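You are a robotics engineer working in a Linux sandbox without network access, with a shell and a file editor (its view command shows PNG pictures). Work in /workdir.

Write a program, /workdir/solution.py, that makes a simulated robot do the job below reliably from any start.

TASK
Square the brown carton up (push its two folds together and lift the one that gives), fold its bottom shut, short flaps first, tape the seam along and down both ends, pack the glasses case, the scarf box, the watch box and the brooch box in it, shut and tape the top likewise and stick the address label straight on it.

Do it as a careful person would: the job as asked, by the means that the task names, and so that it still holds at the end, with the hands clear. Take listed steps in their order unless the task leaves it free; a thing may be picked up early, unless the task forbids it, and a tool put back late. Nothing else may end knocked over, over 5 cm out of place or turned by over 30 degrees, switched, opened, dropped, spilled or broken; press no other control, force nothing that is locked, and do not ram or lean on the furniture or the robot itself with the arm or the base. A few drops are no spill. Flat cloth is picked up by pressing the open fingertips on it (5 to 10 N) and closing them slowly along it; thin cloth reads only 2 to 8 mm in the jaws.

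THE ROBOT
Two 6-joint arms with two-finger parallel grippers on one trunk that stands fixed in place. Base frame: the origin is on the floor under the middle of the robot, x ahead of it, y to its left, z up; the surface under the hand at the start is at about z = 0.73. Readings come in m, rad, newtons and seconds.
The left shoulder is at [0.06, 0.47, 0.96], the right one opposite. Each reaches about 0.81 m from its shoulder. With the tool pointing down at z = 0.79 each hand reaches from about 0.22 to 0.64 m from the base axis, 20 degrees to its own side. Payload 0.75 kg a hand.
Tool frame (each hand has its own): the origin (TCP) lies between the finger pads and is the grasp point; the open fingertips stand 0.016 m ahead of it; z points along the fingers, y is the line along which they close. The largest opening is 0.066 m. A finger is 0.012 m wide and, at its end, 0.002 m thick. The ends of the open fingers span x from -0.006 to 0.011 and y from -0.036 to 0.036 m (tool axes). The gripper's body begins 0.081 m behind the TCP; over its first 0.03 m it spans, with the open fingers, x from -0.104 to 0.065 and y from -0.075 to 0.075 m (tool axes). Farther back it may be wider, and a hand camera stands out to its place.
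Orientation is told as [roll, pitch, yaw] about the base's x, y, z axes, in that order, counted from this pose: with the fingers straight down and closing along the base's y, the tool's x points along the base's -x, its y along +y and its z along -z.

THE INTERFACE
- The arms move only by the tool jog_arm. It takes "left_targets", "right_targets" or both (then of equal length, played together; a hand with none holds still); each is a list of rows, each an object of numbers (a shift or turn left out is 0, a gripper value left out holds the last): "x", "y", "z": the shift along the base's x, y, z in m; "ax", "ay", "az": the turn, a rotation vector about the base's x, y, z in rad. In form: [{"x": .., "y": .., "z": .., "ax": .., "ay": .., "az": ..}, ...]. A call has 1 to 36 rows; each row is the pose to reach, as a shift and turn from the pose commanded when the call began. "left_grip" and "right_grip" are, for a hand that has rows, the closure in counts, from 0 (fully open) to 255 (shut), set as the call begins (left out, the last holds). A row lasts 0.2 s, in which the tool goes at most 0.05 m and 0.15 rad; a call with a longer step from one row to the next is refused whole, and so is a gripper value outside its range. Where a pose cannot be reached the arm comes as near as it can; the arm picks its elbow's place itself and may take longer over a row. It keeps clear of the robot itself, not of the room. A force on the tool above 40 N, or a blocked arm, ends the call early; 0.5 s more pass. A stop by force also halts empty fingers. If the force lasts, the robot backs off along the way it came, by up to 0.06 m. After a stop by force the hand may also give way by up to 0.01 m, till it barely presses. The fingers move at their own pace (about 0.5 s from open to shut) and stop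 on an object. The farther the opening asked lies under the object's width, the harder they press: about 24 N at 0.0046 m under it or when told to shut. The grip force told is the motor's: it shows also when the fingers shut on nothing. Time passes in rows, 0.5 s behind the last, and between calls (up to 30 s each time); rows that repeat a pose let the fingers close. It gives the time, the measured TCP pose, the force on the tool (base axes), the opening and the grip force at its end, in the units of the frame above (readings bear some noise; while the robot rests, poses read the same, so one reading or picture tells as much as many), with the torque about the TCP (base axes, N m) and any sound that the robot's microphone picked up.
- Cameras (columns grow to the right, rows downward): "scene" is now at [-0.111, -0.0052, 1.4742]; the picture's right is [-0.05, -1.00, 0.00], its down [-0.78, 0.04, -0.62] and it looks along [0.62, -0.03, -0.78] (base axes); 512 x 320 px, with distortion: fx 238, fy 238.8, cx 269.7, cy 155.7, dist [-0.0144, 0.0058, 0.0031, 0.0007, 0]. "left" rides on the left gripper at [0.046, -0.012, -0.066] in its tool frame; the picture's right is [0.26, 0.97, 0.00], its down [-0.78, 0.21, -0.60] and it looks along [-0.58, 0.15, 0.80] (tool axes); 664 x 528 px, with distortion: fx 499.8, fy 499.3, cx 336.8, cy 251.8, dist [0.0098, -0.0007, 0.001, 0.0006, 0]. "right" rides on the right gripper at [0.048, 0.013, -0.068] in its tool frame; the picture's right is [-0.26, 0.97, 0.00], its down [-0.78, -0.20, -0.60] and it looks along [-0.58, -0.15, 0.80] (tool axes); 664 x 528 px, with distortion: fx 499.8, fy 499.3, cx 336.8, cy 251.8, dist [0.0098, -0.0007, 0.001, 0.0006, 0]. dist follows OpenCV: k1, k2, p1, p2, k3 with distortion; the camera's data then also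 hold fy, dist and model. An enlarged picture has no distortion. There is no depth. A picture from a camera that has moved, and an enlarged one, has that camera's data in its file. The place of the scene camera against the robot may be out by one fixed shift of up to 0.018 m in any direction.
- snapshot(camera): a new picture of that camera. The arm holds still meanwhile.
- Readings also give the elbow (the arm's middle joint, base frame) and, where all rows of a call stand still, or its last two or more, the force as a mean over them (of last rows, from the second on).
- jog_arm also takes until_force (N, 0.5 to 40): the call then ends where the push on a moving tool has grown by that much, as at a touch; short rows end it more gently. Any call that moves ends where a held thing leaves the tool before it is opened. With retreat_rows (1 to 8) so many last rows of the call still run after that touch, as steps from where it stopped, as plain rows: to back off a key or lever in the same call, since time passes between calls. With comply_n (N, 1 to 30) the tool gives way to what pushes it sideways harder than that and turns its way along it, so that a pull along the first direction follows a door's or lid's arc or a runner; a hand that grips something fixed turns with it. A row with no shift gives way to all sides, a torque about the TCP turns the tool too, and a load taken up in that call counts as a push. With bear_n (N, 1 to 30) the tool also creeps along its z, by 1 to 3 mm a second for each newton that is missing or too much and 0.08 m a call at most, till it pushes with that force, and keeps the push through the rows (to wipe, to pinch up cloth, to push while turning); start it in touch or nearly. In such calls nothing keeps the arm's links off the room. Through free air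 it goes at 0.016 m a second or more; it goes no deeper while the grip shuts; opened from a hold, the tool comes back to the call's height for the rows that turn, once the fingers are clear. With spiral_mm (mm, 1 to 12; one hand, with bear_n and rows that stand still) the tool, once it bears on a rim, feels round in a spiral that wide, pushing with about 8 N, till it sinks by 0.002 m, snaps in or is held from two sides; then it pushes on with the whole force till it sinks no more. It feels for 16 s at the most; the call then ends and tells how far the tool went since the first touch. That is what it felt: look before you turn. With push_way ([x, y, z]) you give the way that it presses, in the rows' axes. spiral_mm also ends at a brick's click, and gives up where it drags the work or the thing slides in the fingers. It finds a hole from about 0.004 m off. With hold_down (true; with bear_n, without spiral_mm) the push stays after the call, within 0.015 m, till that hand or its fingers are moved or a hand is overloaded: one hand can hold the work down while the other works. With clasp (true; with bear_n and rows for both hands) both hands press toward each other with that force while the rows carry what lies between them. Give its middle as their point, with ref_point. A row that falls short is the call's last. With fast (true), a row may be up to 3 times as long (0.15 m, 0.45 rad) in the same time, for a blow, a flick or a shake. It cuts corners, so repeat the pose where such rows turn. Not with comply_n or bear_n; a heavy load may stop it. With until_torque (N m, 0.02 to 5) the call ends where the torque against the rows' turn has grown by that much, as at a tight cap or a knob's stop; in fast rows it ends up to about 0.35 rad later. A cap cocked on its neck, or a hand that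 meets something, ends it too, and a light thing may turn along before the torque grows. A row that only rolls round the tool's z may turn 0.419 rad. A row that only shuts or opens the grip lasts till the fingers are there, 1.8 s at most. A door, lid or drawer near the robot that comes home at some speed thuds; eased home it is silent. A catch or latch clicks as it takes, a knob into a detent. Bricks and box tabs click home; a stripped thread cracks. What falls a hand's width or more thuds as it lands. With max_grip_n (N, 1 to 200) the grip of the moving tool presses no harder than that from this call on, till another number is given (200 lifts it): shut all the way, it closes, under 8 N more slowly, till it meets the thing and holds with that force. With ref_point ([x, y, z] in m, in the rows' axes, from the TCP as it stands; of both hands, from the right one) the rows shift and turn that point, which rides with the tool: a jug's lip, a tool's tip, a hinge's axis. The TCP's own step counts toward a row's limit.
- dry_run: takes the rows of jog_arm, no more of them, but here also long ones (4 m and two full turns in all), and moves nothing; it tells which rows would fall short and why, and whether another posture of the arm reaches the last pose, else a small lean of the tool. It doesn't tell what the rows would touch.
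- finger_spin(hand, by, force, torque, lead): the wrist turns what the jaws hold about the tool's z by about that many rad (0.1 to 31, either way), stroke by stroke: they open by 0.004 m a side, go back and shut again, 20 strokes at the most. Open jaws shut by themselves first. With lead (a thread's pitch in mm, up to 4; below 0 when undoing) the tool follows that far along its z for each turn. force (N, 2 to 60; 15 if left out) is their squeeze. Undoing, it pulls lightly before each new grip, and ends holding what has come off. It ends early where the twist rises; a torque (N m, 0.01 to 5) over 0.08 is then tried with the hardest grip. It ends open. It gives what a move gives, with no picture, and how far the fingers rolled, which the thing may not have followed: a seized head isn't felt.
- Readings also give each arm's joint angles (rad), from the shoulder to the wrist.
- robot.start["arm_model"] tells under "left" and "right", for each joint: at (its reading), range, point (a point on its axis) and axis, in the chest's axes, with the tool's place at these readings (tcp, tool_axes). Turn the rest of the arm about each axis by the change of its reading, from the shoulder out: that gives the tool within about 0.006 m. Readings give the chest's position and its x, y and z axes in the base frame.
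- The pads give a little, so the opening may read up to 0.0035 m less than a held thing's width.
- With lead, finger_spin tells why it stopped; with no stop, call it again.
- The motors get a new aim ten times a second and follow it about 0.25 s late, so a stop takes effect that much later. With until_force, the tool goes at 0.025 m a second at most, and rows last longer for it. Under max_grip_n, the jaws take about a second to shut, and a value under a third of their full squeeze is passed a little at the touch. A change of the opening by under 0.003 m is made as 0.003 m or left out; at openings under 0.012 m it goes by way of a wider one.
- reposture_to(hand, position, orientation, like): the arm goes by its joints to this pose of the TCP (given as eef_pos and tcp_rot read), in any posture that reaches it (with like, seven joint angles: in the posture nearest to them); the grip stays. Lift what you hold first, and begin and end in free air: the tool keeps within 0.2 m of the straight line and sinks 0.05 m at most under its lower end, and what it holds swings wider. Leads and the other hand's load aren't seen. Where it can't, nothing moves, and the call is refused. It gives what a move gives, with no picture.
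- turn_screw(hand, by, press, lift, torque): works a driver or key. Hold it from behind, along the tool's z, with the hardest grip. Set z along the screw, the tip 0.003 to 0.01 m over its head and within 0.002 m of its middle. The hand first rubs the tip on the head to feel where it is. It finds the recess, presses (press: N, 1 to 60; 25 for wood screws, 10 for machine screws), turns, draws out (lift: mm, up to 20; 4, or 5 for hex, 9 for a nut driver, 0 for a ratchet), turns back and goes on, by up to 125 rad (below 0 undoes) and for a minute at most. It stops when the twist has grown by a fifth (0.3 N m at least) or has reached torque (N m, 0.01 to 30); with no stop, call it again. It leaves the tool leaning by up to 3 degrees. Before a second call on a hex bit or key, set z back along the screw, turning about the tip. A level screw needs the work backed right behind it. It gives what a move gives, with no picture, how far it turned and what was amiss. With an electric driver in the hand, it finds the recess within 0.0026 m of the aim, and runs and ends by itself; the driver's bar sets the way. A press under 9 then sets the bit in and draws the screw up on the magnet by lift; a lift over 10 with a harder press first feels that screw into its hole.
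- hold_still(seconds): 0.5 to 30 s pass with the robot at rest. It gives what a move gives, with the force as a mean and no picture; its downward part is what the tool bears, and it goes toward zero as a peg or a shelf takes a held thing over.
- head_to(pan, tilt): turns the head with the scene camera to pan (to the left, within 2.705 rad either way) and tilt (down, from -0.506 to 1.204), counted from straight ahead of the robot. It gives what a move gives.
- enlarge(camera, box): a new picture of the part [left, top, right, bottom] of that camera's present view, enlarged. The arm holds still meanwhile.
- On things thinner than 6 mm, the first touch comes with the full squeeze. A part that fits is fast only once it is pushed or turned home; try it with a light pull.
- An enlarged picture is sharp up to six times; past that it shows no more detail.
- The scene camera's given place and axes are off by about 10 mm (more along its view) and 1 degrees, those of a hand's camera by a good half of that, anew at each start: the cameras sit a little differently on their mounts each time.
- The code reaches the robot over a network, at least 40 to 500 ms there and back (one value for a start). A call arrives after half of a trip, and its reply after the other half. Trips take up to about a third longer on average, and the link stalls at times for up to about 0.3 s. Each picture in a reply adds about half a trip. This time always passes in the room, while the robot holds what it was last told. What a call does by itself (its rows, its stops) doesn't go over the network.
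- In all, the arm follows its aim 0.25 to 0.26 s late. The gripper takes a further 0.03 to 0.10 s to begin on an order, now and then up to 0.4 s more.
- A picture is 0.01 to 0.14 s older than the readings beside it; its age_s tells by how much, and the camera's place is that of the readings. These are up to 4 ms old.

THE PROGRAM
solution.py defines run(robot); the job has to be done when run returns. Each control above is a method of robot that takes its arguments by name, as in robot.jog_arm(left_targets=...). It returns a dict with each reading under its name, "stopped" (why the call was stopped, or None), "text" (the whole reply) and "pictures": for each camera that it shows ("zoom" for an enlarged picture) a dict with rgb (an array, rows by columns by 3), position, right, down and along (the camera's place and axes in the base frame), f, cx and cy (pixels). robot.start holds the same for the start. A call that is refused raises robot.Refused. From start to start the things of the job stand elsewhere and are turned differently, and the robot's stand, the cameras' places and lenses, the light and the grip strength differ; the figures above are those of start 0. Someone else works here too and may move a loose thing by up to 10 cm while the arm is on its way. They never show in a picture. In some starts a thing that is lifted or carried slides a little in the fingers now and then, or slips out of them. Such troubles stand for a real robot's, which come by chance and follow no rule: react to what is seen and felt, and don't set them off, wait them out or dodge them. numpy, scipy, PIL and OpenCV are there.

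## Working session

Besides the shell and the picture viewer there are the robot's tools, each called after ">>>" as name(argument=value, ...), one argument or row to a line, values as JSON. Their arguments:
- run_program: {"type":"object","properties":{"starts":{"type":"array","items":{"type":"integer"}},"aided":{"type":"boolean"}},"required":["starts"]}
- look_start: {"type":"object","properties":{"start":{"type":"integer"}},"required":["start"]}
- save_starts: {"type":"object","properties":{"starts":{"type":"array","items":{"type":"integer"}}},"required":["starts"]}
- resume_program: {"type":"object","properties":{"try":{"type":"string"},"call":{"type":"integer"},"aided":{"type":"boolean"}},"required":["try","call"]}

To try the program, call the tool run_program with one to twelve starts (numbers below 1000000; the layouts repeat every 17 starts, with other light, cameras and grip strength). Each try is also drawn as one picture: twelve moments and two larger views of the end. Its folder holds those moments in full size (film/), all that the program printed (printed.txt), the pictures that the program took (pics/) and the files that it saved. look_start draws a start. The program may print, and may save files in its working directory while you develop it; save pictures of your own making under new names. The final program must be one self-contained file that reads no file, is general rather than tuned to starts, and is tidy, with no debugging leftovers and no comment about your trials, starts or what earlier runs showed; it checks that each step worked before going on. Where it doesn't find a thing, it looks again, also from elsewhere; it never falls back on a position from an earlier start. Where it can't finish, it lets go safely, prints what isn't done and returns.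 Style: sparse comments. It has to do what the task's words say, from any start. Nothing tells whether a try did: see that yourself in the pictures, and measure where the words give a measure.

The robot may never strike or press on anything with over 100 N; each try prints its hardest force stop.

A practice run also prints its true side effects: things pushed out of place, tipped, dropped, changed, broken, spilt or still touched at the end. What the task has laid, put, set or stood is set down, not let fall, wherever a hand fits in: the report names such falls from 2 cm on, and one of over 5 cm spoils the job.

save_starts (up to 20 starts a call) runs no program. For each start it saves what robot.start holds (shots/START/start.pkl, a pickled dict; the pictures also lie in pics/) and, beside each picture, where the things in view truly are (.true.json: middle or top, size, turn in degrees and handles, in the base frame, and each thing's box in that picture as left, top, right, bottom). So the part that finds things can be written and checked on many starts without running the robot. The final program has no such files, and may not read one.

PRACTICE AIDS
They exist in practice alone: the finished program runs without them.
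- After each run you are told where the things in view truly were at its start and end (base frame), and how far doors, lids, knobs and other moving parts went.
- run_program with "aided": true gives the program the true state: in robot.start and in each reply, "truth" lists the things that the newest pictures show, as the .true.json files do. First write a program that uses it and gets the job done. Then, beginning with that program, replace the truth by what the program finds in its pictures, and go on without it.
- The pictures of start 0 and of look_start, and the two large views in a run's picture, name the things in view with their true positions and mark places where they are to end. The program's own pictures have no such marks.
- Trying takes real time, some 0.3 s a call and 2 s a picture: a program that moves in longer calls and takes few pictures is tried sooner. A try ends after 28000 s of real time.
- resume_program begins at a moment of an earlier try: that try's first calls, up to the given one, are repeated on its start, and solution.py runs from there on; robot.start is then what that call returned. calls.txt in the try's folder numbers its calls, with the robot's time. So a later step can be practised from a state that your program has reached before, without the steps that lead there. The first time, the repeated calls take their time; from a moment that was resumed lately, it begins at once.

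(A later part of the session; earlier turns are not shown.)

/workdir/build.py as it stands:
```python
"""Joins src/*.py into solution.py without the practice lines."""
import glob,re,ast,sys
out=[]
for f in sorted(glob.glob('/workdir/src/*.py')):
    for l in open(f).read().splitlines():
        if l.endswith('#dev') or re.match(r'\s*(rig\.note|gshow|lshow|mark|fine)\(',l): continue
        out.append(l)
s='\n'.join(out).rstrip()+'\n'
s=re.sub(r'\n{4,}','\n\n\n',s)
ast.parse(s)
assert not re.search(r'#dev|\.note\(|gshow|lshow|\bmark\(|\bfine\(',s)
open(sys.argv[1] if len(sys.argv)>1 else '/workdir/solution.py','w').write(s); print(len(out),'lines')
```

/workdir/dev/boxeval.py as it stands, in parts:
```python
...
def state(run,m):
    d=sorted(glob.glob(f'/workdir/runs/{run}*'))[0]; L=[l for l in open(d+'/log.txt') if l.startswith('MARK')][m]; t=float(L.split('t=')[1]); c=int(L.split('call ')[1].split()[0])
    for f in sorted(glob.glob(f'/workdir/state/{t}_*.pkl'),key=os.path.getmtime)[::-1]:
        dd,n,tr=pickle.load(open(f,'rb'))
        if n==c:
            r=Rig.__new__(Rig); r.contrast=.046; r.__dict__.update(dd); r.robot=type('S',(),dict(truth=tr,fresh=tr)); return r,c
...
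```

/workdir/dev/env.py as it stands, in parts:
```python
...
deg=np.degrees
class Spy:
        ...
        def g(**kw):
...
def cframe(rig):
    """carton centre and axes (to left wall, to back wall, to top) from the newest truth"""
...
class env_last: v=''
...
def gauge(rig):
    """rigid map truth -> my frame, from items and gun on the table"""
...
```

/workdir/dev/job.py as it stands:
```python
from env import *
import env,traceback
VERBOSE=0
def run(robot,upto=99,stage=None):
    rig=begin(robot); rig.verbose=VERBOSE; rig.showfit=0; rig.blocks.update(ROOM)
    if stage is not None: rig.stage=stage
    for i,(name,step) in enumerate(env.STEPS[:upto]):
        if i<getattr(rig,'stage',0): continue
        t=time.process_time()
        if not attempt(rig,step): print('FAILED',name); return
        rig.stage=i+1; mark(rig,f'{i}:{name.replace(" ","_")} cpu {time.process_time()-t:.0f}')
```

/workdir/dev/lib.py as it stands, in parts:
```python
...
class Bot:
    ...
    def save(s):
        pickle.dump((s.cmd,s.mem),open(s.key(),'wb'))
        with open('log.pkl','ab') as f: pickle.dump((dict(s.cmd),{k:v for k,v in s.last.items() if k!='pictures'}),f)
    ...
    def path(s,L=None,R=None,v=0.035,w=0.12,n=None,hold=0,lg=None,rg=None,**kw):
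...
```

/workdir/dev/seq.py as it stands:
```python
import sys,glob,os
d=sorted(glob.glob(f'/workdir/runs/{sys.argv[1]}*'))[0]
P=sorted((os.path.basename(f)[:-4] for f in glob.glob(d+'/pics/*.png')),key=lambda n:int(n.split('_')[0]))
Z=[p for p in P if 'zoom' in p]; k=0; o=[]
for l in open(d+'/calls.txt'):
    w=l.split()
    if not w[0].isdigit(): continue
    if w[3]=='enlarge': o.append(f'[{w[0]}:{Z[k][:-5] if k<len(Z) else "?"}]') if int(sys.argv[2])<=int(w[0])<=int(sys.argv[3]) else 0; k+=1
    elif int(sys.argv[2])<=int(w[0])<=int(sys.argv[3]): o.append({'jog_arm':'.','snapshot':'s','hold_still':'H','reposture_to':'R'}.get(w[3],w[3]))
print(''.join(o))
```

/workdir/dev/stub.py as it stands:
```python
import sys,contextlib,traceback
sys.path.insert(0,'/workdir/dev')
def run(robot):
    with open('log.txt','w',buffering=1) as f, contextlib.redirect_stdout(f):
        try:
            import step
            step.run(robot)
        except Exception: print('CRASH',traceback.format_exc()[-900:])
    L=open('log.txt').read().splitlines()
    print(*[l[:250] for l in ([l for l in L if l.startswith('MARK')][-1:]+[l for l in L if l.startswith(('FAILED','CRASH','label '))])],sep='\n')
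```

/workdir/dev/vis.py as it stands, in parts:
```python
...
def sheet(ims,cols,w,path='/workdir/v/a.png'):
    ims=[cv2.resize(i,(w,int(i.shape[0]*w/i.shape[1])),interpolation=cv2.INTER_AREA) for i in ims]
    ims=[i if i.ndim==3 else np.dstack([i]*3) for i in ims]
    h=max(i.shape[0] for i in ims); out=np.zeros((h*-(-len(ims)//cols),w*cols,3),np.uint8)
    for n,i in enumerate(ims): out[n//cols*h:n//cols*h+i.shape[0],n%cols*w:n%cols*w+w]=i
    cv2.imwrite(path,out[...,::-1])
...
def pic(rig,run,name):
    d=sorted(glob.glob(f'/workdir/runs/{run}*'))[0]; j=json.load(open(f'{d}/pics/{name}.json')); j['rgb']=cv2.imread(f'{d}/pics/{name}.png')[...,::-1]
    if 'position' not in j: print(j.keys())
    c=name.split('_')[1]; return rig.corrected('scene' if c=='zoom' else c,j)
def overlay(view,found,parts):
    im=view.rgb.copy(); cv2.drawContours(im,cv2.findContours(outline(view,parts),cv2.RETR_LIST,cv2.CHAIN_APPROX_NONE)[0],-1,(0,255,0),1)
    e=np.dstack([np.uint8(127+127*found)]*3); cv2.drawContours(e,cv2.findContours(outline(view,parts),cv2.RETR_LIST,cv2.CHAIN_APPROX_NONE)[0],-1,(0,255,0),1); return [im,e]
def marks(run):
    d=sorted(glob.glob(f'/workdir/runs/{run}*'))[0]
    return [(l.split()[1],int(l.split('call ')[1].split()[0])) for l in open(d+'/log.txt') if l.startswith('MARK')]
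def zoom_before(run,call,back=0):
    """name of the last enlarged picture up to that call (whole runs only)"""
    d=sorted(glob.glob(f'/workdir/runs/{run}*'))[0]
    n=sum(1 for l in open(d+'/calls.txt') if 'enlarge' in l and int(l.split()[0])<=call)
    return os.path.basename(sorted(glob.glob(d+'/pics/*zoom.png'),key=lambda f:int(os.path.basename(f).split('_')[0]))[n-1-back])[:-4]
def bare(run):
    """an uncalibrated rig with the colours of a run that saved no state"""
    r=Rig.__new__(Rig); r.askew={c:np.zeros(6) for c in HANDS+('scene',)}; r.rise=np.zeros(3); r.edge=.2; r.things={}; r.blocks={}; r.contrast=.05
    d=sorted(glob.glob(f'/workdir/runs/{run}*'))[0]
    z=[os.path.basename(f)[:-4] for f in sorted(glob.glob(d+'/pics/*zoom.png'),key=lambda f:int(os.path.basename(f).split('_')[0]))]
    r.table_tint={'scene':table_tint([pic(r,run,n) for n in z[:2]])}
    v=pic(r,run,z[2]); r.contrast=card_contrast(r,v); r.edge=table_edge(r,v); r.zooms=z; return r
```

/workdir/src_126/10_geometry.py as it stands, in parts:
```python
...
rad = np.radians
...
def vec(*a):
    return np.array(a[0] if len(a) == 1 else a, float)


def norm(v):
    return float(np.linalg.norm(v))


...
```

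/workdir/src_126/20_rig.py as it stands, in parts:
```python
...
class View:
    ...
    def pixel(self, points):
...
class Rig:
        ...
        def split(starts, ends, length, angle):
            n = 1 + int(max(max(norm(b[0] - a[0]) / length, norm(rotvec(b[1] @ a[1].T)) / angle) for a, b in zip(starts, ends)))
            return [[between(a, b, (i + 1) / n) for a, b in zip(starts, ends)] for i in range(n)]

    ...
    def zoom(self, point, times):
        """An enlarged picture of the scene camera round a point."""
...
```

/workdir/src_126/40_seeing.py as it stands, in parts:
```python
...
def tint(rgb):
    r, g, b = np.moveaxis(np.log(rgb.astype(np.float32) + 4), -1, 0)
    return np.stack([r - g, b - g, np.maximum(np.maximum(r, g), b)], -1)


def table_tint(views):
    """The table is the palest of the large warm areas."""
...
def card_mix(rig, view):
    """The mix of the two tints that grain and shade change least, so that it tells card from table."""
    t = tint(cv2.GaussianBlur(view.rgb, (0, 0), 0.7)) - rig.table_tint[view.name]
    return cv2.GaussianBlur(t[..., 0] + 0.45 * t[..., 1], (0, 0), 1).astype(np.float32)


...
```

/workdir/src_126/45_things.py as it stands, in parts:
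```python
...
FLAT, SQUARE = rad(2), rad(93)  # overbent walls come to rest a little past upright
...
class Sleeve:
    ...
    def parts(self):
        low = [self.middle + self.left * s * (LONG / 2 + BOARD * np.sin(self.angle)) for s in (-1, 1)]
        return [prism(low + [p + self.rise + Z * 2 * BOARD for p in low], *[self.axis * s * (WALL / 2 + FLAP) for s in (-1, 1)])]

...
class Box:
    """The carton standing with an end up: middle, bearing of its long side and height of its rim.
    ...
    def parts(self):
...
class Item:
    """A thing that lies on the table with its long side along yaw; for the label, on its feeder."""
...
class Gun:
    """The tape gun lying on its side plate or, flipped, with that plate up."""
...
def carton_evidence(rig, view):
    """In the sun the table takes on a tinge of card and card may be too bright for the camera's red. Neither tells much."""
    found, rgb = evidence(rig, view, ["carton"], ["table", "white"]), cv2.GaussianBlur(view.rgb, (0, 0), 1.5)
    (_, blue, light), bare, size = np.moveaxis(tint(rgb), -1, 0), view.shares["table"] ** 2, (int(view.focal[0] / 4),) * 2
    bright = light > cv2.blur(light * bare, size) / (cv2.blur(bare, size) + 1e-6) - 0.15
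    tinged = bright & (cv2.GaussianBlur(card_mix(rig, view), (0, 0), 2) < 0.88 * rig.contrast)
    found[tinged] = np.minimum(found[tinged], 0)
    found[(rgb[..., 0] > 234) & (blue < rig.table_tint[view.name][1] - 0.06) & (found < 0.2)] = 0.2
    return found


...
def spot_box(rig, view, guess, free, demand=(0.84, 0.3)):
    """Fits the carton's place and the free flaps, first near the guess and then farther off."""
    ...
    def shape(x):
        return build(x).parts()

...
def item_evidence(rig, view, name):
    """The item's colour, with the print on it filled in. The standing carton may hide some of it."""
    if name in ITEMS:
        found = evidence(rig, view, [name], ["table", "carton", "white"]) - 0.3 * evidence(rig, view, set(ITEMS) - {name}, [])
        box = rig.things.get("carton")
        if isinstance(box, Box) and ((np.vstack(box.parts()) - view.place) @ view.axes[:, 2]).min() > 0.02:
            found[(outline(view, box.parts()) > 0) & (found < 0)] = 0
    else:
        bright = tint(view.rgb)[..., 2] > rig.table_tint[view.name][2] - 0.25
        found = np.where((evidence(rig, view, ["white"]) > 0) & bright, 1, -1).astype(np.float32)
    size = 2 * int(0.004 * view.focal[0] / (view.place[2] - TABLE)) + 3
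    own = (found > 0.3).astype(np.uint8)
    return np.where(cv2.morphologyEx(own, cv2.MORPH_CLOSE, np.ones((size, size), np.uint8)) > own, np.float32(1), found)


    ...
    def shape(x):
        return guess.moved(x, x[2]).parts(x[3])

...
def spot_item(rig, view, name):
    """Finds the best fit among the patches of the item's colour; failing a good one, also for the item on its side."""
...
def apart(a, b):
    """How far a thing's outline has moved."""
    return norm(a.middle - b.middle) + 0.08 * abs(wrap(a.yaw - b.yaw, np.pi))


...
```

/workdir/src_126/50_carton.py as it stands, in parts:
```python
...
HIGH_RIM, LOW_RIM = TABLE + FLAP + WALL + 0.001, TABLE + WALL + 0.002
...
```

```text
truly, at the start (base frame, m): brown carton middle [0.479, -0.192, 0.732], turned -76.0 degrees; glasses case middle [0.482, 0.044, 0.748], turned -85.0 degrees; brown carton inside top [0.436, -0.203, 0.818], turned -76.0 degrees; scarf box middle [0.558, 0.075, 0.745], turned -90.0 degrees; watch box middle [0.37, 0.037, 0.75], turned 113.0 degrees; brooch box middle [0.414, 0.268, 0.744], turned 5.0 degrees; address label middle [0.659, 0.137, 0.805], turned -87.0 degrees; brown carton left bottom flap middle [0.383, -0.18, 0.739], turned to 0.0 degrees (shut 90.0, open 0.0); brown carton front bottom flap middle [0.388, -0.215, 0.732], turned to 0.0 degrees (shut 90.0, open 0.0); brown carton left wall middle [0.47, -0.158, 0.739], turned to 2.0 degrees (shut 90.0, open 0.0); brown carton back bottom flap middle [0.43, -0.38, 0.742], turned to 0.0 degrees (shut 90.0, open 0.0); brown carton back wall middle [0.521, -0.356, 0.742], turned to 178.0 degrees (shut 90.0, open 0.0); brown carton left top flap middle [0.557, -0.136, 0.739], turned to 0.0 degrees (shut 90.0,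 open 0.0); brown carton front top flap middle [0.57, -0.169, 0.732], turned to 0.0 degrees (shut 90.0, open 0.0); brown carton back top flap middle [0.612, -0.333, 0.742], turned to 0.0 degrees (shut 90.0, open 0.0); leaflet middle [0.78, -0.237, 0.863], turned -91.0 degrees
truly, at the end (base frame, m): brown carton middle [0.382, -0.232, 0.782], turned 155.0 degrees; brown carton inside top [0.419, -0.154, 0.738], turned 155.0 degrees; scarf box middle [0.367, -0.173, 0.752], turned -25.0 degrees; address label middle [0.444, -0.118, 0.835], turned -114.0 degrees; battery pack middle [0.392, 0.49, 0.753], turned -86.0 degrees; purple turntable middle [0.382, 0.655, 0.739], turned -90.0 degrees; red tape gun middle [0.505, -0.577, 0.759], turned 7.0 degrees; side rail middle [0.567, 0.512, 0.747], turned -90.0 degrees; side rail middle [0.567, 0.462, 0.747], turned -90.0 degrees; light bar middle [0.567, 0.411, 0.752], turned 0.0 degrees; bar rest middle [0.567, 0.4, 0.736], turned -90.0 degrees; light bar middle [0.567, 0.359, 0.752], turned 0.0 degrees; phone bridge middle [0.567, 0.295, 0.747], turned -90.0 degrees; orange t-shirt middle [0.59, -0.809, 0.76], its own corners (two of the hem, then the upper outer ends) [[0.603, -0.843, 0.737], [0.607, -0.816, 0.731], [0.675, -0.751, 0.731], [0.489, -0.837, 0.731]], the middle of its top edge [0.572, -0.765, 0.732], 21% lying open
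truly, parts that move: brown carton left bottom flap turns from 90 (shut) to 0 (open) degrees: 0 at the start, 0 to 147.5 on the way, 89.7 at the end; brown carton front bottom flap turns from 90 (shut) to 0 (open) degrees: 0 at the start, -1.5 to 90.7 on the way, 90 at the end; brown carton left wall turns from 90 (shut) to 0 (open) degrees: 2 at the start, 2 to 135 on the way, 89.8 at the end; brown carton back bottom flap turns from 90 (shut) to 0 (open) degrees: 0 at the start, -1.5 to 90.7 on the way, 90 at the end; brown carton back wall turns from 90 (shut) to 0 (open) degrees: 178 at the start, 45 to 178 on the way, 90.2 at the end; brown carton left top flap turns from 90 (shut) to 0 (open) degrees: 0 at the start, -1.3 to 126 on the way, 90 at the end; brown carton front top flap turns from 90 (shut) to 0 (open) degrees: 0 at the start, -85.5 to 90.3 on the way, 90 at the end; brown carton back top flap turns from 90 (shut) to 0 (open) degrees: 0 at the start, -83.7 to 90.3 on the way, 90.3 at the end
Trouble: the roller does not come to bear on the carton
Packing on: stopped in row 5 (left hand): the held thing left the tool; the commanded pose is now the measured one
Packing on: stopped in row 5 (left hand): the held thing left the tool; the commanded pose is now the measured one
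The carton is packed, taped and labelled.

start 82: the program ran to its end; ended at 1231 s after 640 calls; force stops 0; side effects: none; picture: runs/126_start82/film.png
truly, at the start (base frame, m): brown carton middle [0.446, -0.089, 0.732], turned -91.0 degrees; glasses case middle [0.403, 0.155, 0.748], turned -89.0 degrees; brown carton inside top [0.402, -0.088, 0.818], turned -91.0 degrees; scarf box middle [0.5, 0.124, 0.745], turned -100.0 degrees; watch box middle [0.316, 0.108, 0.75], turned 19.0 degrees; brooch box middle [0.373, 0.298, 0.744], turned 133.0 degrees; address label middle [0.637, 0.143, 0.805], turned -112.0 degrees; brown carton front bottom flap middle [0.352, -0.087, 0.732], turned to 0.0 degrees (shut 90.0, open 0.0); brown carton left bottom flap middle [0.357, -0.052, 0.739], turned to 0.0 degrees (shut 90.0, open 0.0); brown carton back bottom flap middle [0.349, -0.257, 0.742], turned to 0.0 degrees (shut 90.0, open 0.0); brown carton left wall middle [0.447, -0.054, 0.739], turned to 2.0 degrees (shut 90.0, open 0.0); brown carton back wall middle [0.443, -0.259, 0.742], turned to 178.0 degrees (shut 90.0, open 0.0); brown carton left top flap middle [0.537, -0.055, 0.739], turned to 0.0 degrees (shut 90.0, open 0.0); brown carton front top flap middle [0.54, -0.091, 0.732], turned to 0.0 degrees (shut 90.0, open 0.0); brown carton back top flap middle [0.537, -0.26, 0.742], turned to 0.0 degrees (shut 90.0, open 0.0); phone bridge middle [0.517, 0.345, 0.747], turned -90.0 degrees
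truly, at the end (base frame, m): brown carton middle [0.389, -0.231, 0.782], turned 152.0 degrees; brooch box middle [0.518, -0.161, 0.751], turned 151.0 degrees; address label middle [0.446, -0.117, 0.835], turned -118.0 degrees; battery pack middle [0.342, 0.54, 0.753], turned -86.0 degrees; side rail middle [0.517, 0.512, 0.747], turned -90.0 degrees; light bar middle [0.517, 0.461, 0.752], turned 0.0 degrees; side rail middle [0.517, 0.562, 0.747], turned -90.0 degrees; purple turntable middle [0.332, 0.705, 0.739], turned -90.0 degrees; light bar middle [0.517, 0.409, 0.752], turned 0.0 degrees; bar rest middle [0.517, 0.45, 0.736], turned -90.0 degrees; orange t-shirt middle [0.54, -0.759, 0.76], its own corners (two of the hem, then the upper outer ends) [[0.553, -0.793, 0.737], [0.557, -0.766, 0.731], [0.625, -0.701, 0.731], [0.439, -0.787, 0.731]], the middle of its top edge [0.522, -0.715, 0.732], 21% lying open; phone bridge middle [0.517, 0.345, 0.747], turned -90.0 degrees; red tape gun middle [0.542, -0.459, 0.759], turned 19.0 degrees
truly, parts that move: brown carton front bottom flap turns from 90 (shut) to 0 (open) degrees: 0 at the start, -1.1 to 90.3 on the way, 90 at the end; brown carton left bottom flap turns from 90 (shut) to 0 (open) degrees: 0 at the start, 0 to 148 on the way, 89.7 at the end; brown carton back bottom flap turns from 90 (shut) to 0 (open) degrees: 0 at the start, -1.3 to 90.3 on the way, 90 at the end; brown carton left wall turns from 90 (shut) to 0 (open) degrees: 2 at the start, 2 to 135 on the way, 90 at the end; brown carton back wall turns from 90 (shut) to 0 (open) degrees: 178 at the start, 45 to 178 on the way, 90 at the end; brown carton left top flap turns from 90 (shut) to 0 (open) degrees: 0 at the start, 0 to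 126.1 on the way, 90 at the end; brown carton front top flap turns from 90 (shut) to 0 (open) degrees: 0 at the start, -83.3 to 90.3 on the way, 90 at the end; brown carton back top flap turns from 90 (shut) to 0 (open) degrees: 0 at the start, -84.3 to 90.3 on the way, 90.2 at the end
The carton is packed, taped and labelled.

start 83: the program ran to its end; ended at 1298 s after 636 calls; force stops 0; side effects: none; picture: runs/126_start83/film.png
truly, at the start (base frame, m): brown carton middle [0.487, -0.145, 0.732], turned -90.0 degrees; glasses case middle [0.453, 0.105, 0.748], turned -89.0 degrees; brown carton inside top [0.442, -0.145, 0.818], turned -90.0 degrees; scarf box middle [0.55, 0.125, 0.745], turned 77.0 degrees; watch box middle [0.379, 0.24, 0.75], turned 13.0 degrees; brooch box middle [0.364, 0.044, 0.744], turned -54.0 degrees; address label middle [0.65, 0.115, 0.805], turned -90.0 degrees; brown carton front bottom flap middle [0.393, -0.145, 0.732], turned to 0.0 degrees (shut 90.0, open 0.0); brown carton left bottom flap middle [0.397, -0.11, 0.739], turned to 0.0 degrees (shut 90.0, open 0.0); brown carton back bottom flap middle [0.393, -0.315, 0.742], turned to 0.0 degrees (shut 90.0, open 0.0); brown carton left wall middle [0.487, -0.11, 0.739], turned to 2.0 degrees (shut 90.0, open 0.0); brown carton back wall middle [0.487, -0.315, 0.742], turned to 178.0 degrees (shut 90.0, open 0.0); brown carton left top flap middle [0.577, -0.11, 0.739], turned to 0.0 degrees (shut 90.0, open 0.0); brown carton front top flap middle [0.581, -0.145, 0.732], turned to 0.0 degrees (shut 90.0, open 0.0); brown carton back top flap middle [0.581, -0.315, 0.742], turned to 0.0 degrees (shut 90.0, open 0.0); phone bridge middle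 [0.567, 0.295, 0.747], turned -90.0 degrees
truly, at the end (base frame, m): brown carton middle [0.392, -0.241, 0.782], turned 157.0 degrees; brown carton inside top [0.426, -0.161, 0.738], turned 157.0 degrees; scarf box middle [0.373, -0.181, 0.752], turned 159.0 degrees; address label middle [0.444, -0.12, 0.835], turned -111.0 degrees; battery pack middle [0.392, 0.49, 0.753], turned -86.0 degrees; purple turntable middle [0.382, 0.655, 0.739], turned -90.0 degrees; red tape gun middle [0.513, -0.567, 0.759], turned 11.0 degrees; side rail middle [0.567, 0.512, 0.747], turned -90.0 degrees; side rail middle [0.567, 0.462, 0.747], turned -90.0 degrees; light bar middle [0.567, 0.411, 0.752], turned 0.0 degrees; bar rest middle [0.567, 0.4, 0.736], turned -90.0 degrees; light bar middle [0.567, 0.359, 0.752], turned 0.0 degrees; orange t-shirt middle [0.59, -0.809, 0.76], its own corners (two of the hem, then the upper outer ends) [[0.603, -0.843, 0.737], [0.607, -0.816, 0.731], [0.675, -0.751, 0.731], [0.489, -0.837, 0.731]], the middle of its top edge [0.572, -0.765, 0.732], 21% lying open; phone bridge middle [0.567, 0.295, 0.747], turned -90.0 degrees
truly, parts that move: brown carton front bottom flap turns from 90 (shut) to 0 (open) degrees: 0 at the start, -3.4 to 90.3 on the way, 90 at the end; brown carton left bottom flap turns from 90 (shut) to 0 (open) degrees: 0 at the start, 0 to 147.8 on the way, 89.7 at the end; brown carton back bottom flap turns from 90 (shut) to 0 (open) degrees: 0 at the start, -4.4 to 90.3 on the way, 90 at the end; brown carton left wall turns from 90 (shut) to 0 (open) degrees: 2 at the start, 2 to 135 on the way, 87.9 at the end; brown carton back wall turns from 90 (shut) to 0 (open) degrees: 178 at the start, 45 to 178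 on the way, 92.1 at the end; brown carton left top flap turns from 90 (shut) to 0 (open) degrees: 0 at the start, -1.4 to 126.2 on the way, 90 at the end; brown carton front top flap turns from 90 (shut) to 0 (open) degrees: 0 at the start, -82.9 to 90.3 on the way, 90 at the end; brown carton back top flap turns from 90 (shut) to 0 (open) degrees: 0 at the start, -83.8 to 90.3 on the way, 90.2 at the end
The carton is packed, taped and labelled.
```

```bash
cd /workdir
python - <<'E'
import glob,os
from PIL import Image,ImageDraw
ims=[]
for d in sorted(glob.glob('runs/126_start*')):
    z=sorted(glob.glob(d+'/pics/*zoom.png'),key=lambda f:int(os.path.basename(f).split('_')[0]))[-1]
    f=sorted(glob.glob(d+'/film/*'))[-1]
    i=Image.open(d+'/film.png').convert('RGB').crop((960,400,1280,600)).crop((100,50,260,150)).resize((400,250),Image.LANCZOS)
    i=Image.open(z).convert('RGB').resize((400,250),Image.LANCZOS)
    ImageDraw.Draw(i).text((3,3),d[-2:],fill=(0,255,255)); ims.append(i)
W=Image.new('RGB',(1600,750))
for k,i in enumerate(ims): W.paste(i,(k%4*400,k//4*250))
W.save('v/a.png')
E
python dev/seq.py 126_start77 300 540 | cut -c1-1200
```

```text
..s.s[305:348][306:349]....s.s...s...s.s[324:368][325:369]..s[329:373][330:374]......s..s[341:385][342:386]......s......s[357:402][358:403]......s..s[369:414][370:415]....s....[380:426][381:427].s...s..s.s.s.......[402:449].s[405:452][406:453]..[409:456].[411:458].........[421:469].[423:471]...H..[430:478].[432:481]....H..[440:489].[442:491].....H..[451:501]R...R....[461:511]...H..[468:518].[470:521].....H..[479:530].[481:532]...H..[488:540]R...R....[498:550].....H..[507:559].[509:561]....H..[517:570].[519:572]...H..[526:579]R...R...
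```

View /workdir/v/a.png

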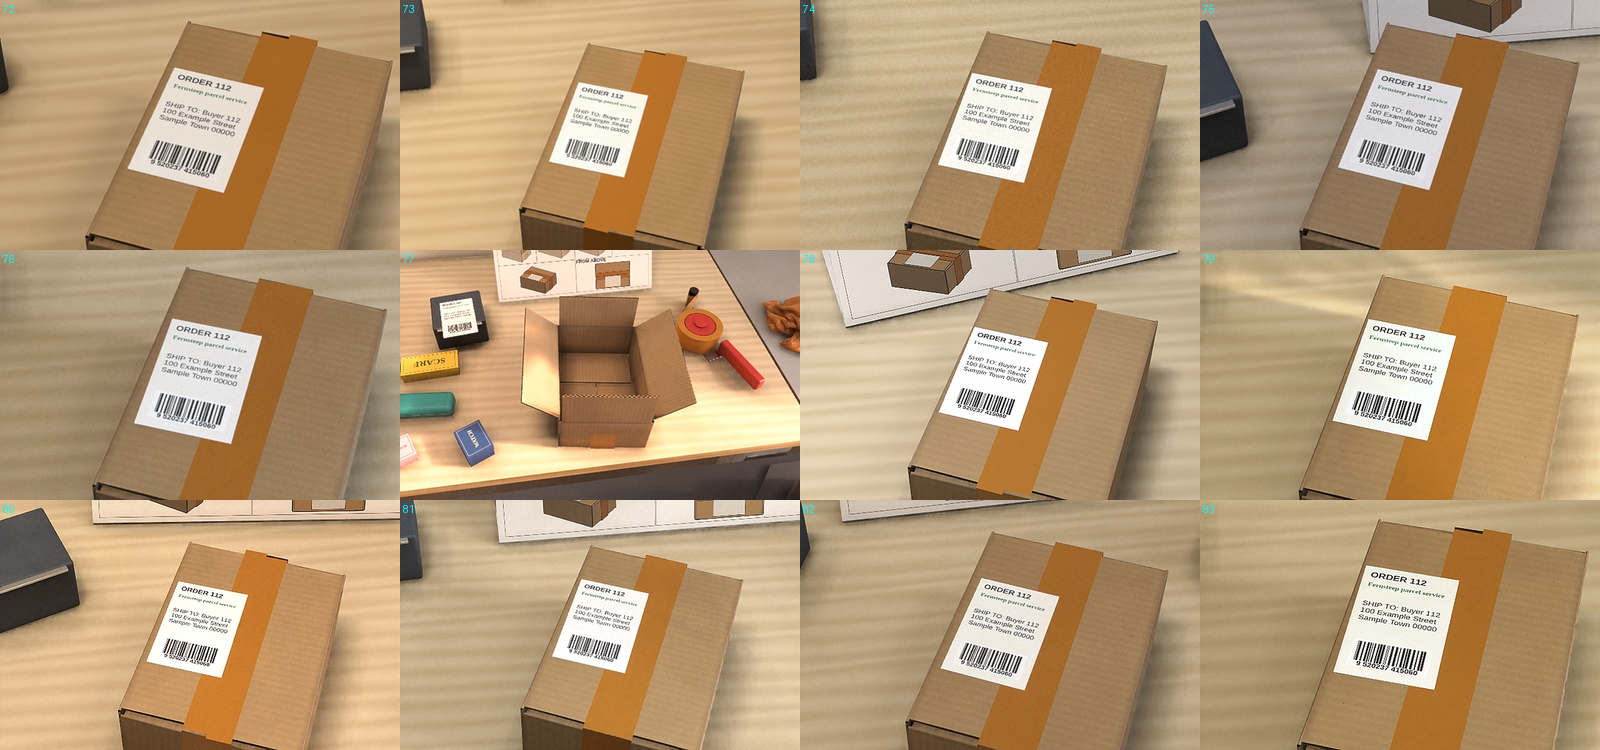

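```bash
cd /workdir/dev; cat > s77.py <<'E'
from vis import *
run='126_start77'; r=bare(run); print(r.contrast,r.table_tint,r.edge,r.zooms[:22])
ims=[]
v=pic(r,run,'579_zoom'); f=carton_evidence(r,v)
b=spot_box(r,v,Box((.405,-.19),rad(-6),LOW_RIM,(0,-35,0,-35)),[1,3],(.5,.1)); print(b.middle,deg(b.yaw),b.flaps,env_last.v)
ims+=overlay(v,f,b.parts())+[np.uint8(np.clip(128+card_mix(r,v)/r.contrast*80,0,255))]
for n in r.zooms[2:9]:
    v=pic(r,run,n); it=spot_item(r,v,'brooch box'); print(n,it and it.middle)
for n in (r.zooms[7],r.zooms[8]):
    v=pic(r,run,n); f=item_evidence(r,v,'brooch box'); it=Item('brooch box',(.319,.221),rad(-66))
    ims+=overlay(v,f,it.parts())+[np.uint8(v.rgb>=250)*255]
    u=v.pixel(it.middle+Z*.028).astype(int); print(v.rgb[u[1]-6:u[1]+7:4,u[0]-6:u[0]+7:4].reshape(-1,3).T)
sheet(ims,3,530)
E
python s77.py
```

```text
0.047407597 {'scene': array([ 0.219, -0.269,  5.468], dtype=float32)} 0.206 ['007_zoom', '008_zoom', '048_zoom', '050_zoom', '051_zoom', '052_zoom', '053_zoom', '054_zoom', '055_zoom', '056_zoom', '057_zoom', '078_zoom', '079_zoom', '116_zoom', '118_zoom', '119_zoom', '120_zoom', '121_zoom', '122_zoom', '123_zoom', '124_zoom', '125_zoom']
[ 0.367 -0.154  0.   ] -9.966971813605879 [  0.      5.649   0.    -46.681] [0.83  0.836]
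048_zoom None
050_zoom None
051_zoom None
052_zoom None
053_zoom None
054_zoom None
055_zoom None
[[254 255 255 254 254 255 255 255 247 254 255 254 255 255 253 255]
 [224 232 230 232 227 227 225 227 220 222 223 225 249 229 231 237]
 [166 174 172 174 167 169 169 169 174 162 163 166 232 171 174 180]]
[[255 255 255 255 255 255 255 255 253 251 254 255 255 255 255 255]
 [211 209 215 213 228 228 224 224 223 221 223 228 239 241 230 240]
 [152 152 158 156 170 170 167 166 188 163 164 167 227 203 173 183]]
```

View /workdir/v/a.png

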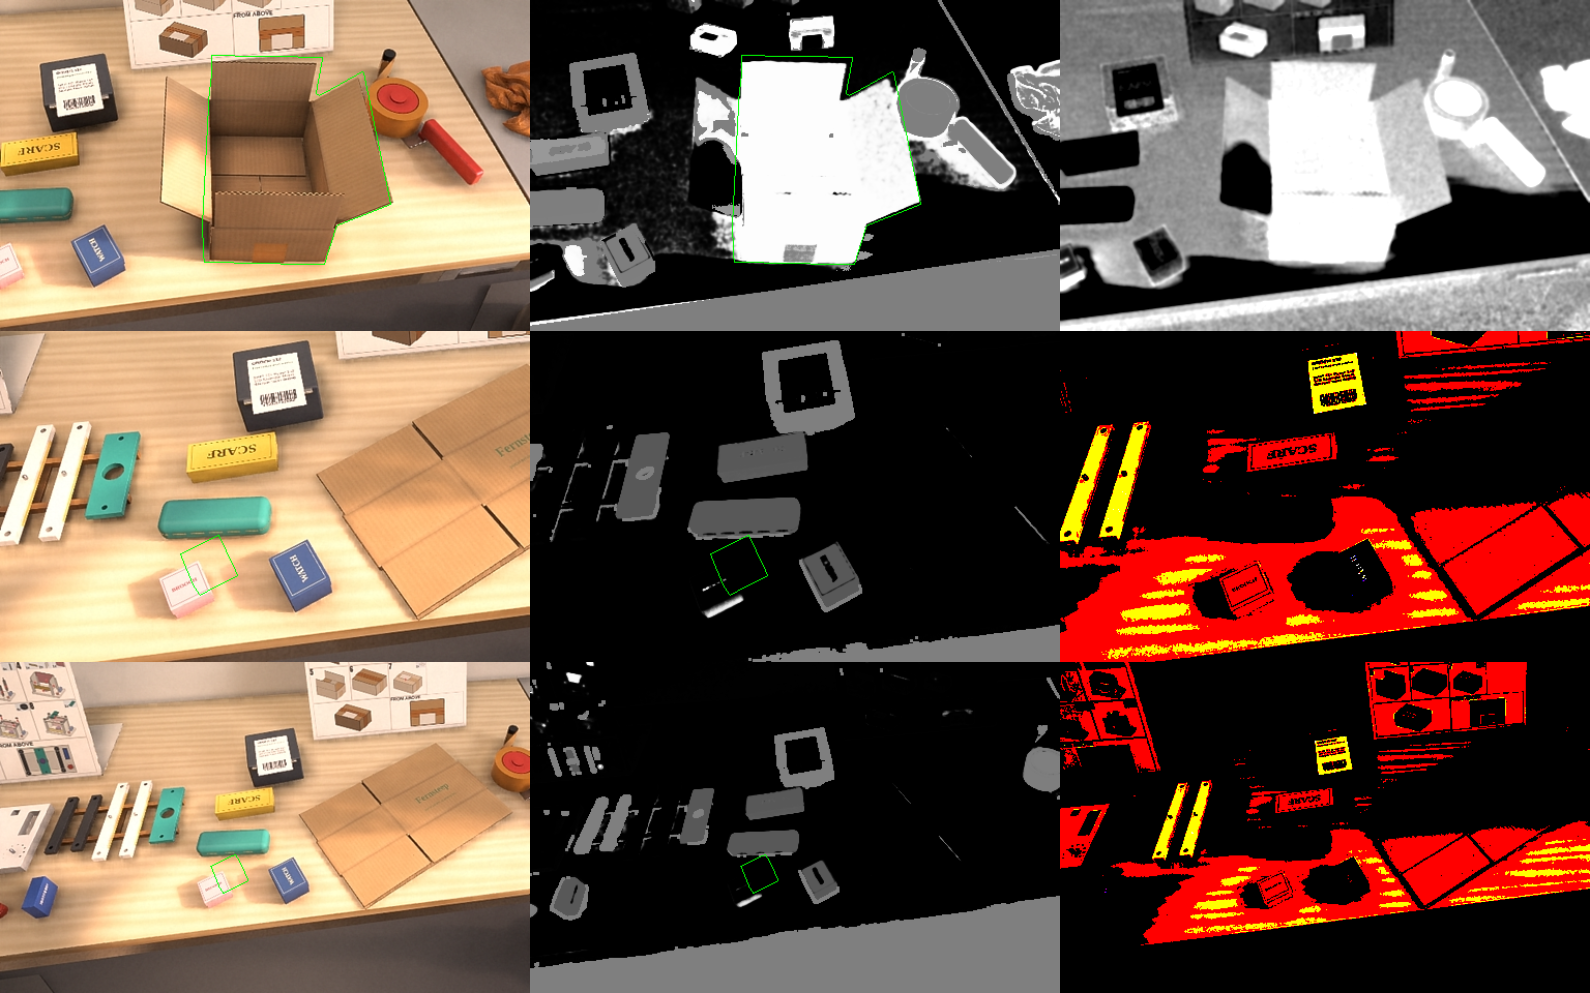

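```bash
cd /workdir/dev; cat > clip.py <<'E'
from vis import *
seen={}
for d in sorted(glob.glob('/workdir/runs/1[0-2]*'))[::-1]:
    k=int(d.split('start')[1]); z=sorted(glob.glob(d+'/pics/*zoom.png'),key=lambda f:int(os.path.basename(f).split('_')[0]))
    if k in seen or len(z)<40: continue
    im=cv2.imread(z[2]); h=im.shape[0]; seen[k]=((im[h//3:,:,2]>250).mean(),os.path.basename(d),os.path.exists(d+'/log.txt'))
print(len(seen),[(v[1],round(v[0],2),int(v[2])) for v in sorted(seen.values())[::-1][:16]])
run='126_start77'; r=bare(run)
print([os.path.basename(f)[:-4] for f in sorted(glob.glob(f'/workdir/runs/{run}/pics/0*t.png'))][-14:])
for n in ('054_zoom','055_zoom','579_zoom'):
    v=pic(r,run,n); print(v.rgb.shape)
    for nm,p in (('brooch',(.286,.247,.758)),('table',(.27,.15,.73)),('flapnear',(.30,-.03,.87)),('flapfar',(.43,-.05,.87))):
        u=v.pixel(vec(p)).astype(int); a=v.rgb[u[1]-7:u[1]+8,u[0]-7:u[0]+8].reshape(-1,3)
        if len(a): print(n,nm,u,np.median(a,0),(tint(np.median(a,0))-r.table_tint['scene']).round(2))
E
python clip.py
```

```text
82 [('126_start77', np.float64(0.26), 0), ('110_start25', np.float64(0.16), 1), ('119_start22', np.float64(0.12), 1), ('126_start80', np.float64(0.08), 0), ('113_start42', np.float64(0.06), 1), ('113_start46', np.float64(0.04), 1), ('119_start59', np.float64(0.04), 1), ('119_start55', np.float64(0.04), 1), ('104_start10', np.float64(0.03), 1), ('105_start18', np.float64(0.03), 1), ('126_start78', np.float64(0.03), 0), ('110_start29', np.float64(0.02), 1), ('104_start11', np.float64(0.02), 1), ('116_start49', np.float64(0.02), 0), ('123_start70', np.float64(0.02), 0), ('113_start47', np.float64(0.02), 1)]
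['032_right', '034_right', '037_right', '039_right', '042_right', '044_right', '060_left', '064_right', '081_left', '085_left', '087_left', '090_left', '095_left', '097_left']
(320, 512, 3)
054_zoom brooch [175 246] [255. 239. 227.] [-0.16  0.22  0.09]
054_zoom table [257 256] [204. 158. 118.] [ 0.03 -0.01 -0.13]
054_zoom flapnear [388 159] [212. 151. 100.] [ 0.11 -0.13 -0.09]
054_zoom flapfar [392  76] [238. 188. 143.] [0.01 0.   0.02]
(320, 512, 3)
055_zoom brooch [204 217] [255. 239. 227.] [-0.16  0.22  0.09]
055_zoom table [257 224] [207. 159. 118.] [ 0.04 -0.02 -0.12]
055_zoom flapnear [342 161] [212. 151. 101.] [ 0.11 -0.12 -0.09]
055_zoom flapfar [345 107] [239. 190. 144.] [ 0.01 -0.    0.03]
(320, 512, 3)
579_zoom table [ 66 264] [205. 158. 117.] [ 0.04 -0.02 -0.13]
579_zoom flapnear [179 181] [255. 244. 184.] [-0.18 -0.01  0.09]
579_zoom flapfar [183 109] [218. 162. 117.] [ 0.07 -0.05 -0.07]
```

```bash
cd /workdir; python - <<'E'
def sub(f,a,b):
    s=open(f).read(); assert s.count(a)==1,(f,a,s.count(a)); open(f,'w').write(s.replace(a,b))
f='src/45_things.py'
sub(f,'''    found[(rgb[..., 0] > 234) & (blue < rig.table_tint[view.name][1] - 0.06) & (found < 0.2)] = 0.2
''','''    found[(rgb[..., 0] > 234) & (blue < rig.table_tint[view.name][1] - 0.06) & (found < 0.2)] = 0.2
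    found[(rgb[..., 0] > 250) & (found < 0)] *= 0.15
''')
sub(f,'''        box = rig.things.get("carton")
        if isinstance(box, Box) and''','''        if name == "brooch box":  # in the sun, pink is too bright for the camera's red and looks white
            found += 1.7 * view.shares["white"] * ((view.rgb[..., 0] > 250) & (view.rgb[..., 1] < 248))
        box = rig.things.get("carton")
        if isinstance(box, Box) and''')
E
cd dev; python s77.py | head -12 | cut -c1-200; cat > reg.py <<'E'
"""old against new evidence on the logged runs that have clipped pixels"""
from vis import *
from boxeval import state
import io,contextlib
Gun.flipped=False
old={}; 
for f in sorted(glob.glob('/workdir/src_126/*.py')): exec(compile(open(f).read(),f,'exec'),old)
def one(run):
    out=[]; r0,_=state(run,0); con=bare(run).contrast
    with contextlib.redirect_stdout(io.StringIO()): G=gauge(r0)
    r0.contrast=con; Z_=bare(run).zooms
    for n in Z_[2:12]:
        v=pic(r0,run,n); a,b=old['spot_item'](r0,v,'brooch box'),spot_item(r0,v,'brooch box')
        if bool(a)!=bool(b) or (a and norm(a.middle-b.middle)>.002): out.append((run,n,'brooch',a and a.middle,b and b.middle))
    v=pic(r0,run,Z_[3]); a,b=[f(r0,v,(FLAT,)) for f in (old['spot_sleeve'],spot_sleeve)]
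    if bool(a)!=bool(b) or (a and apart(a,b)>.002): out.append((run,'flat',a and a.middle,b and b.middle,r0.things['carton'].middle))
    for m,(name,call) in enumerate(marks(run)):
        if name.split(':')[0] not in('2','3','4','5','6','7','9','10','11'): continue
        r,c=state(run,m); r.contrast=con; g=r.things['carton']; v=pic(r,run,zoom_before(run,c))
        cc,R=cframe(r); cc=G[0]@cc+G[1]
        free=[k for k in range(4) if g.flaps[k]<85] if name.split(':')[0] not in('5','11') else []
        a,b=[f(r,v,g,free) for f in (old['spot_box'],spot_box)]
        if bool(a)!=bool(b) or (a and (apart(a,b)>.003 or abs(a.flaps-b.flaps).max()>8)): out.append((run,name[:8],*[x and (((x.middle-cc)[:2]*1000).round(),x.flaps.round()) for x in (a,b)]))
    return out
if __name__=='__main__':
    from multiprocessing import Pool
    for o in sum(Pool(2).map(one,['110_start25','119_start22','113_start42','113_start46','119_start59','119_start55','104_start10','105_start18','110_start29','119_start50']),[]): print(*o)
E
time python reg.py
```

```text
0.047407597 {'scene': array([ 0.219, -0.269,  5.468], dtype=float32)} 0.206 ['007_zoom', '008_zoom', '048_zoom', '050_zoom', '051_zoom', '052_zoom', '053_zoom', '054_zoom', '055_zoom', '056_zoom', '05
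[ 0.366 -0.149  0.   ] -8.358713539016383 [  0.    -39.374   0.    -49.833] [0.816 0.701]
048_zoom [0.29  0.246 0.73 ]
050_zoom None
051_zoom [0.288 0.245 0.73 ]
052_zoom [0.289 0.245 0.73 ]
053_zoom [0.288 0.245 0.73 ]
054_zoom [0.289 0.245 0.73 ]
055_zoom [0.29  0.245 0.73 ]
[[254 255 255 254 254 255 255 255 247 254 255 254 255 255 253 255]
 [224 232 230 232 227 227 225 227 220 222 223 225 249 229 231 237]
 [166 174 172 174 167 169 169 169 174 162 163 166 232 171 174 180]]
113_start42 2:stand_ (array([-11.,   2.]), array([11.,  9.,  1., -3.])) (array([-13.,   0.]), array([ 3.,  3.,  2., -2.]))
113_start46 2:stand_ (array([-11.,  -2.]), array([ 1.,  6.,  5., -0.])) (array([-11.,  -3.]), array([ -0., -20.,   6.,  -0.]))
real	1m1.154s
user	1m38.045s
sys	0m2.581s
```

View /workdir/v/a.png

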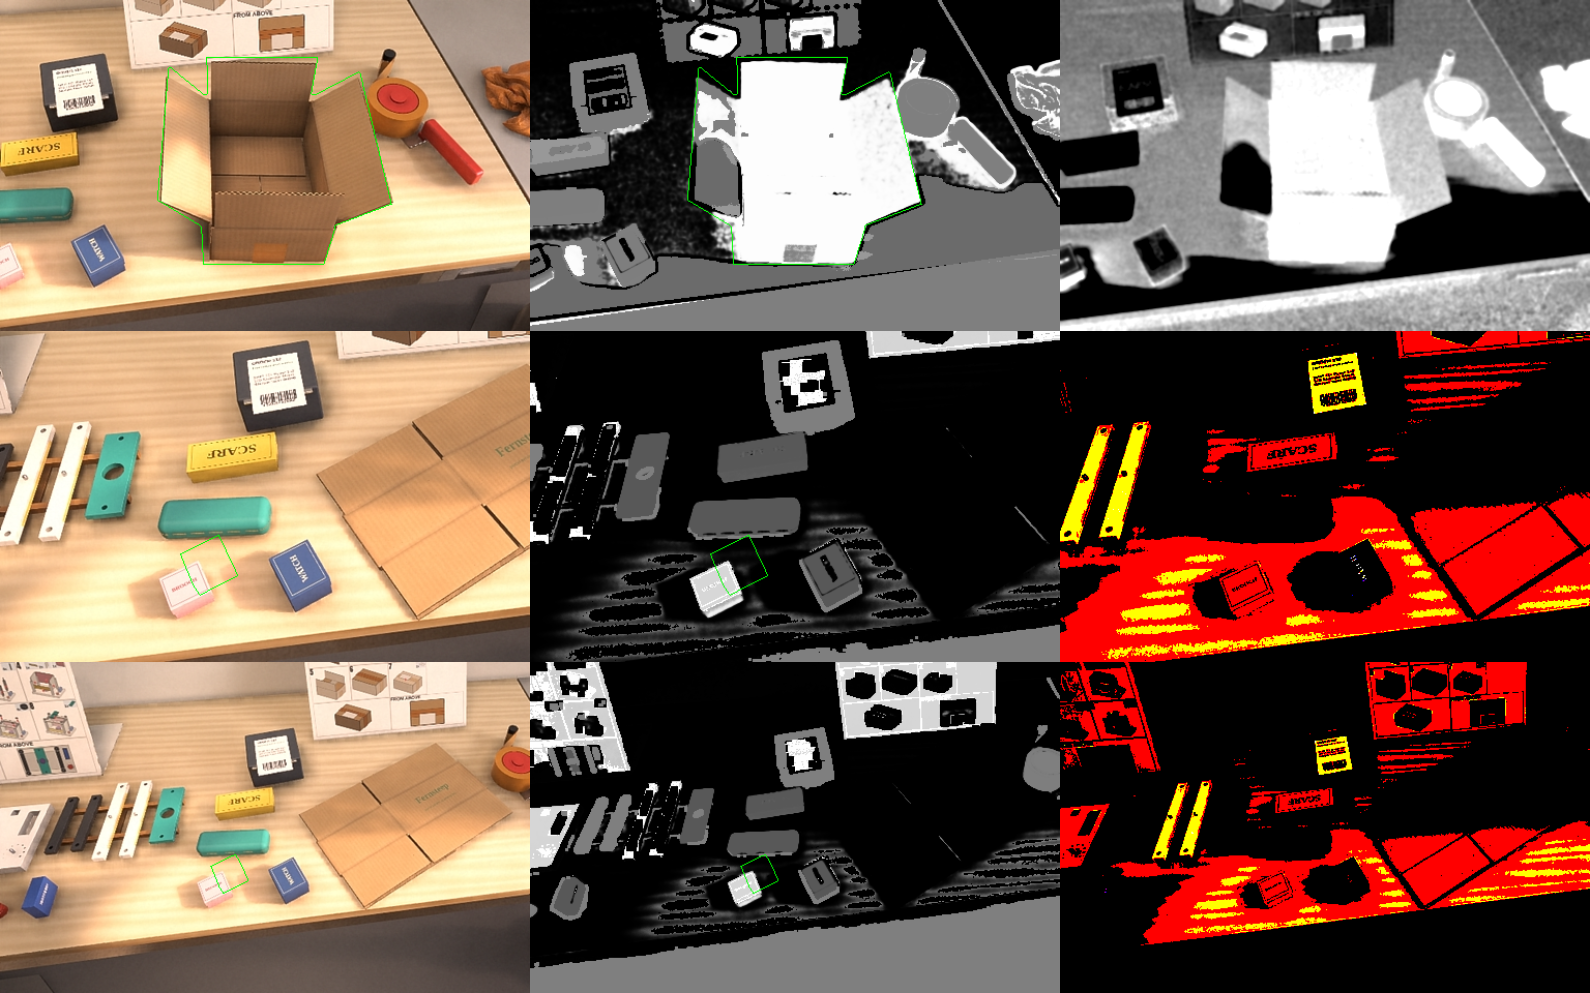

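```bash
cd /workdir; cp dev/stub.py solution.py; cat dev/step.py
```

```text
import job
def run(robot):
    job.run(robot)
```

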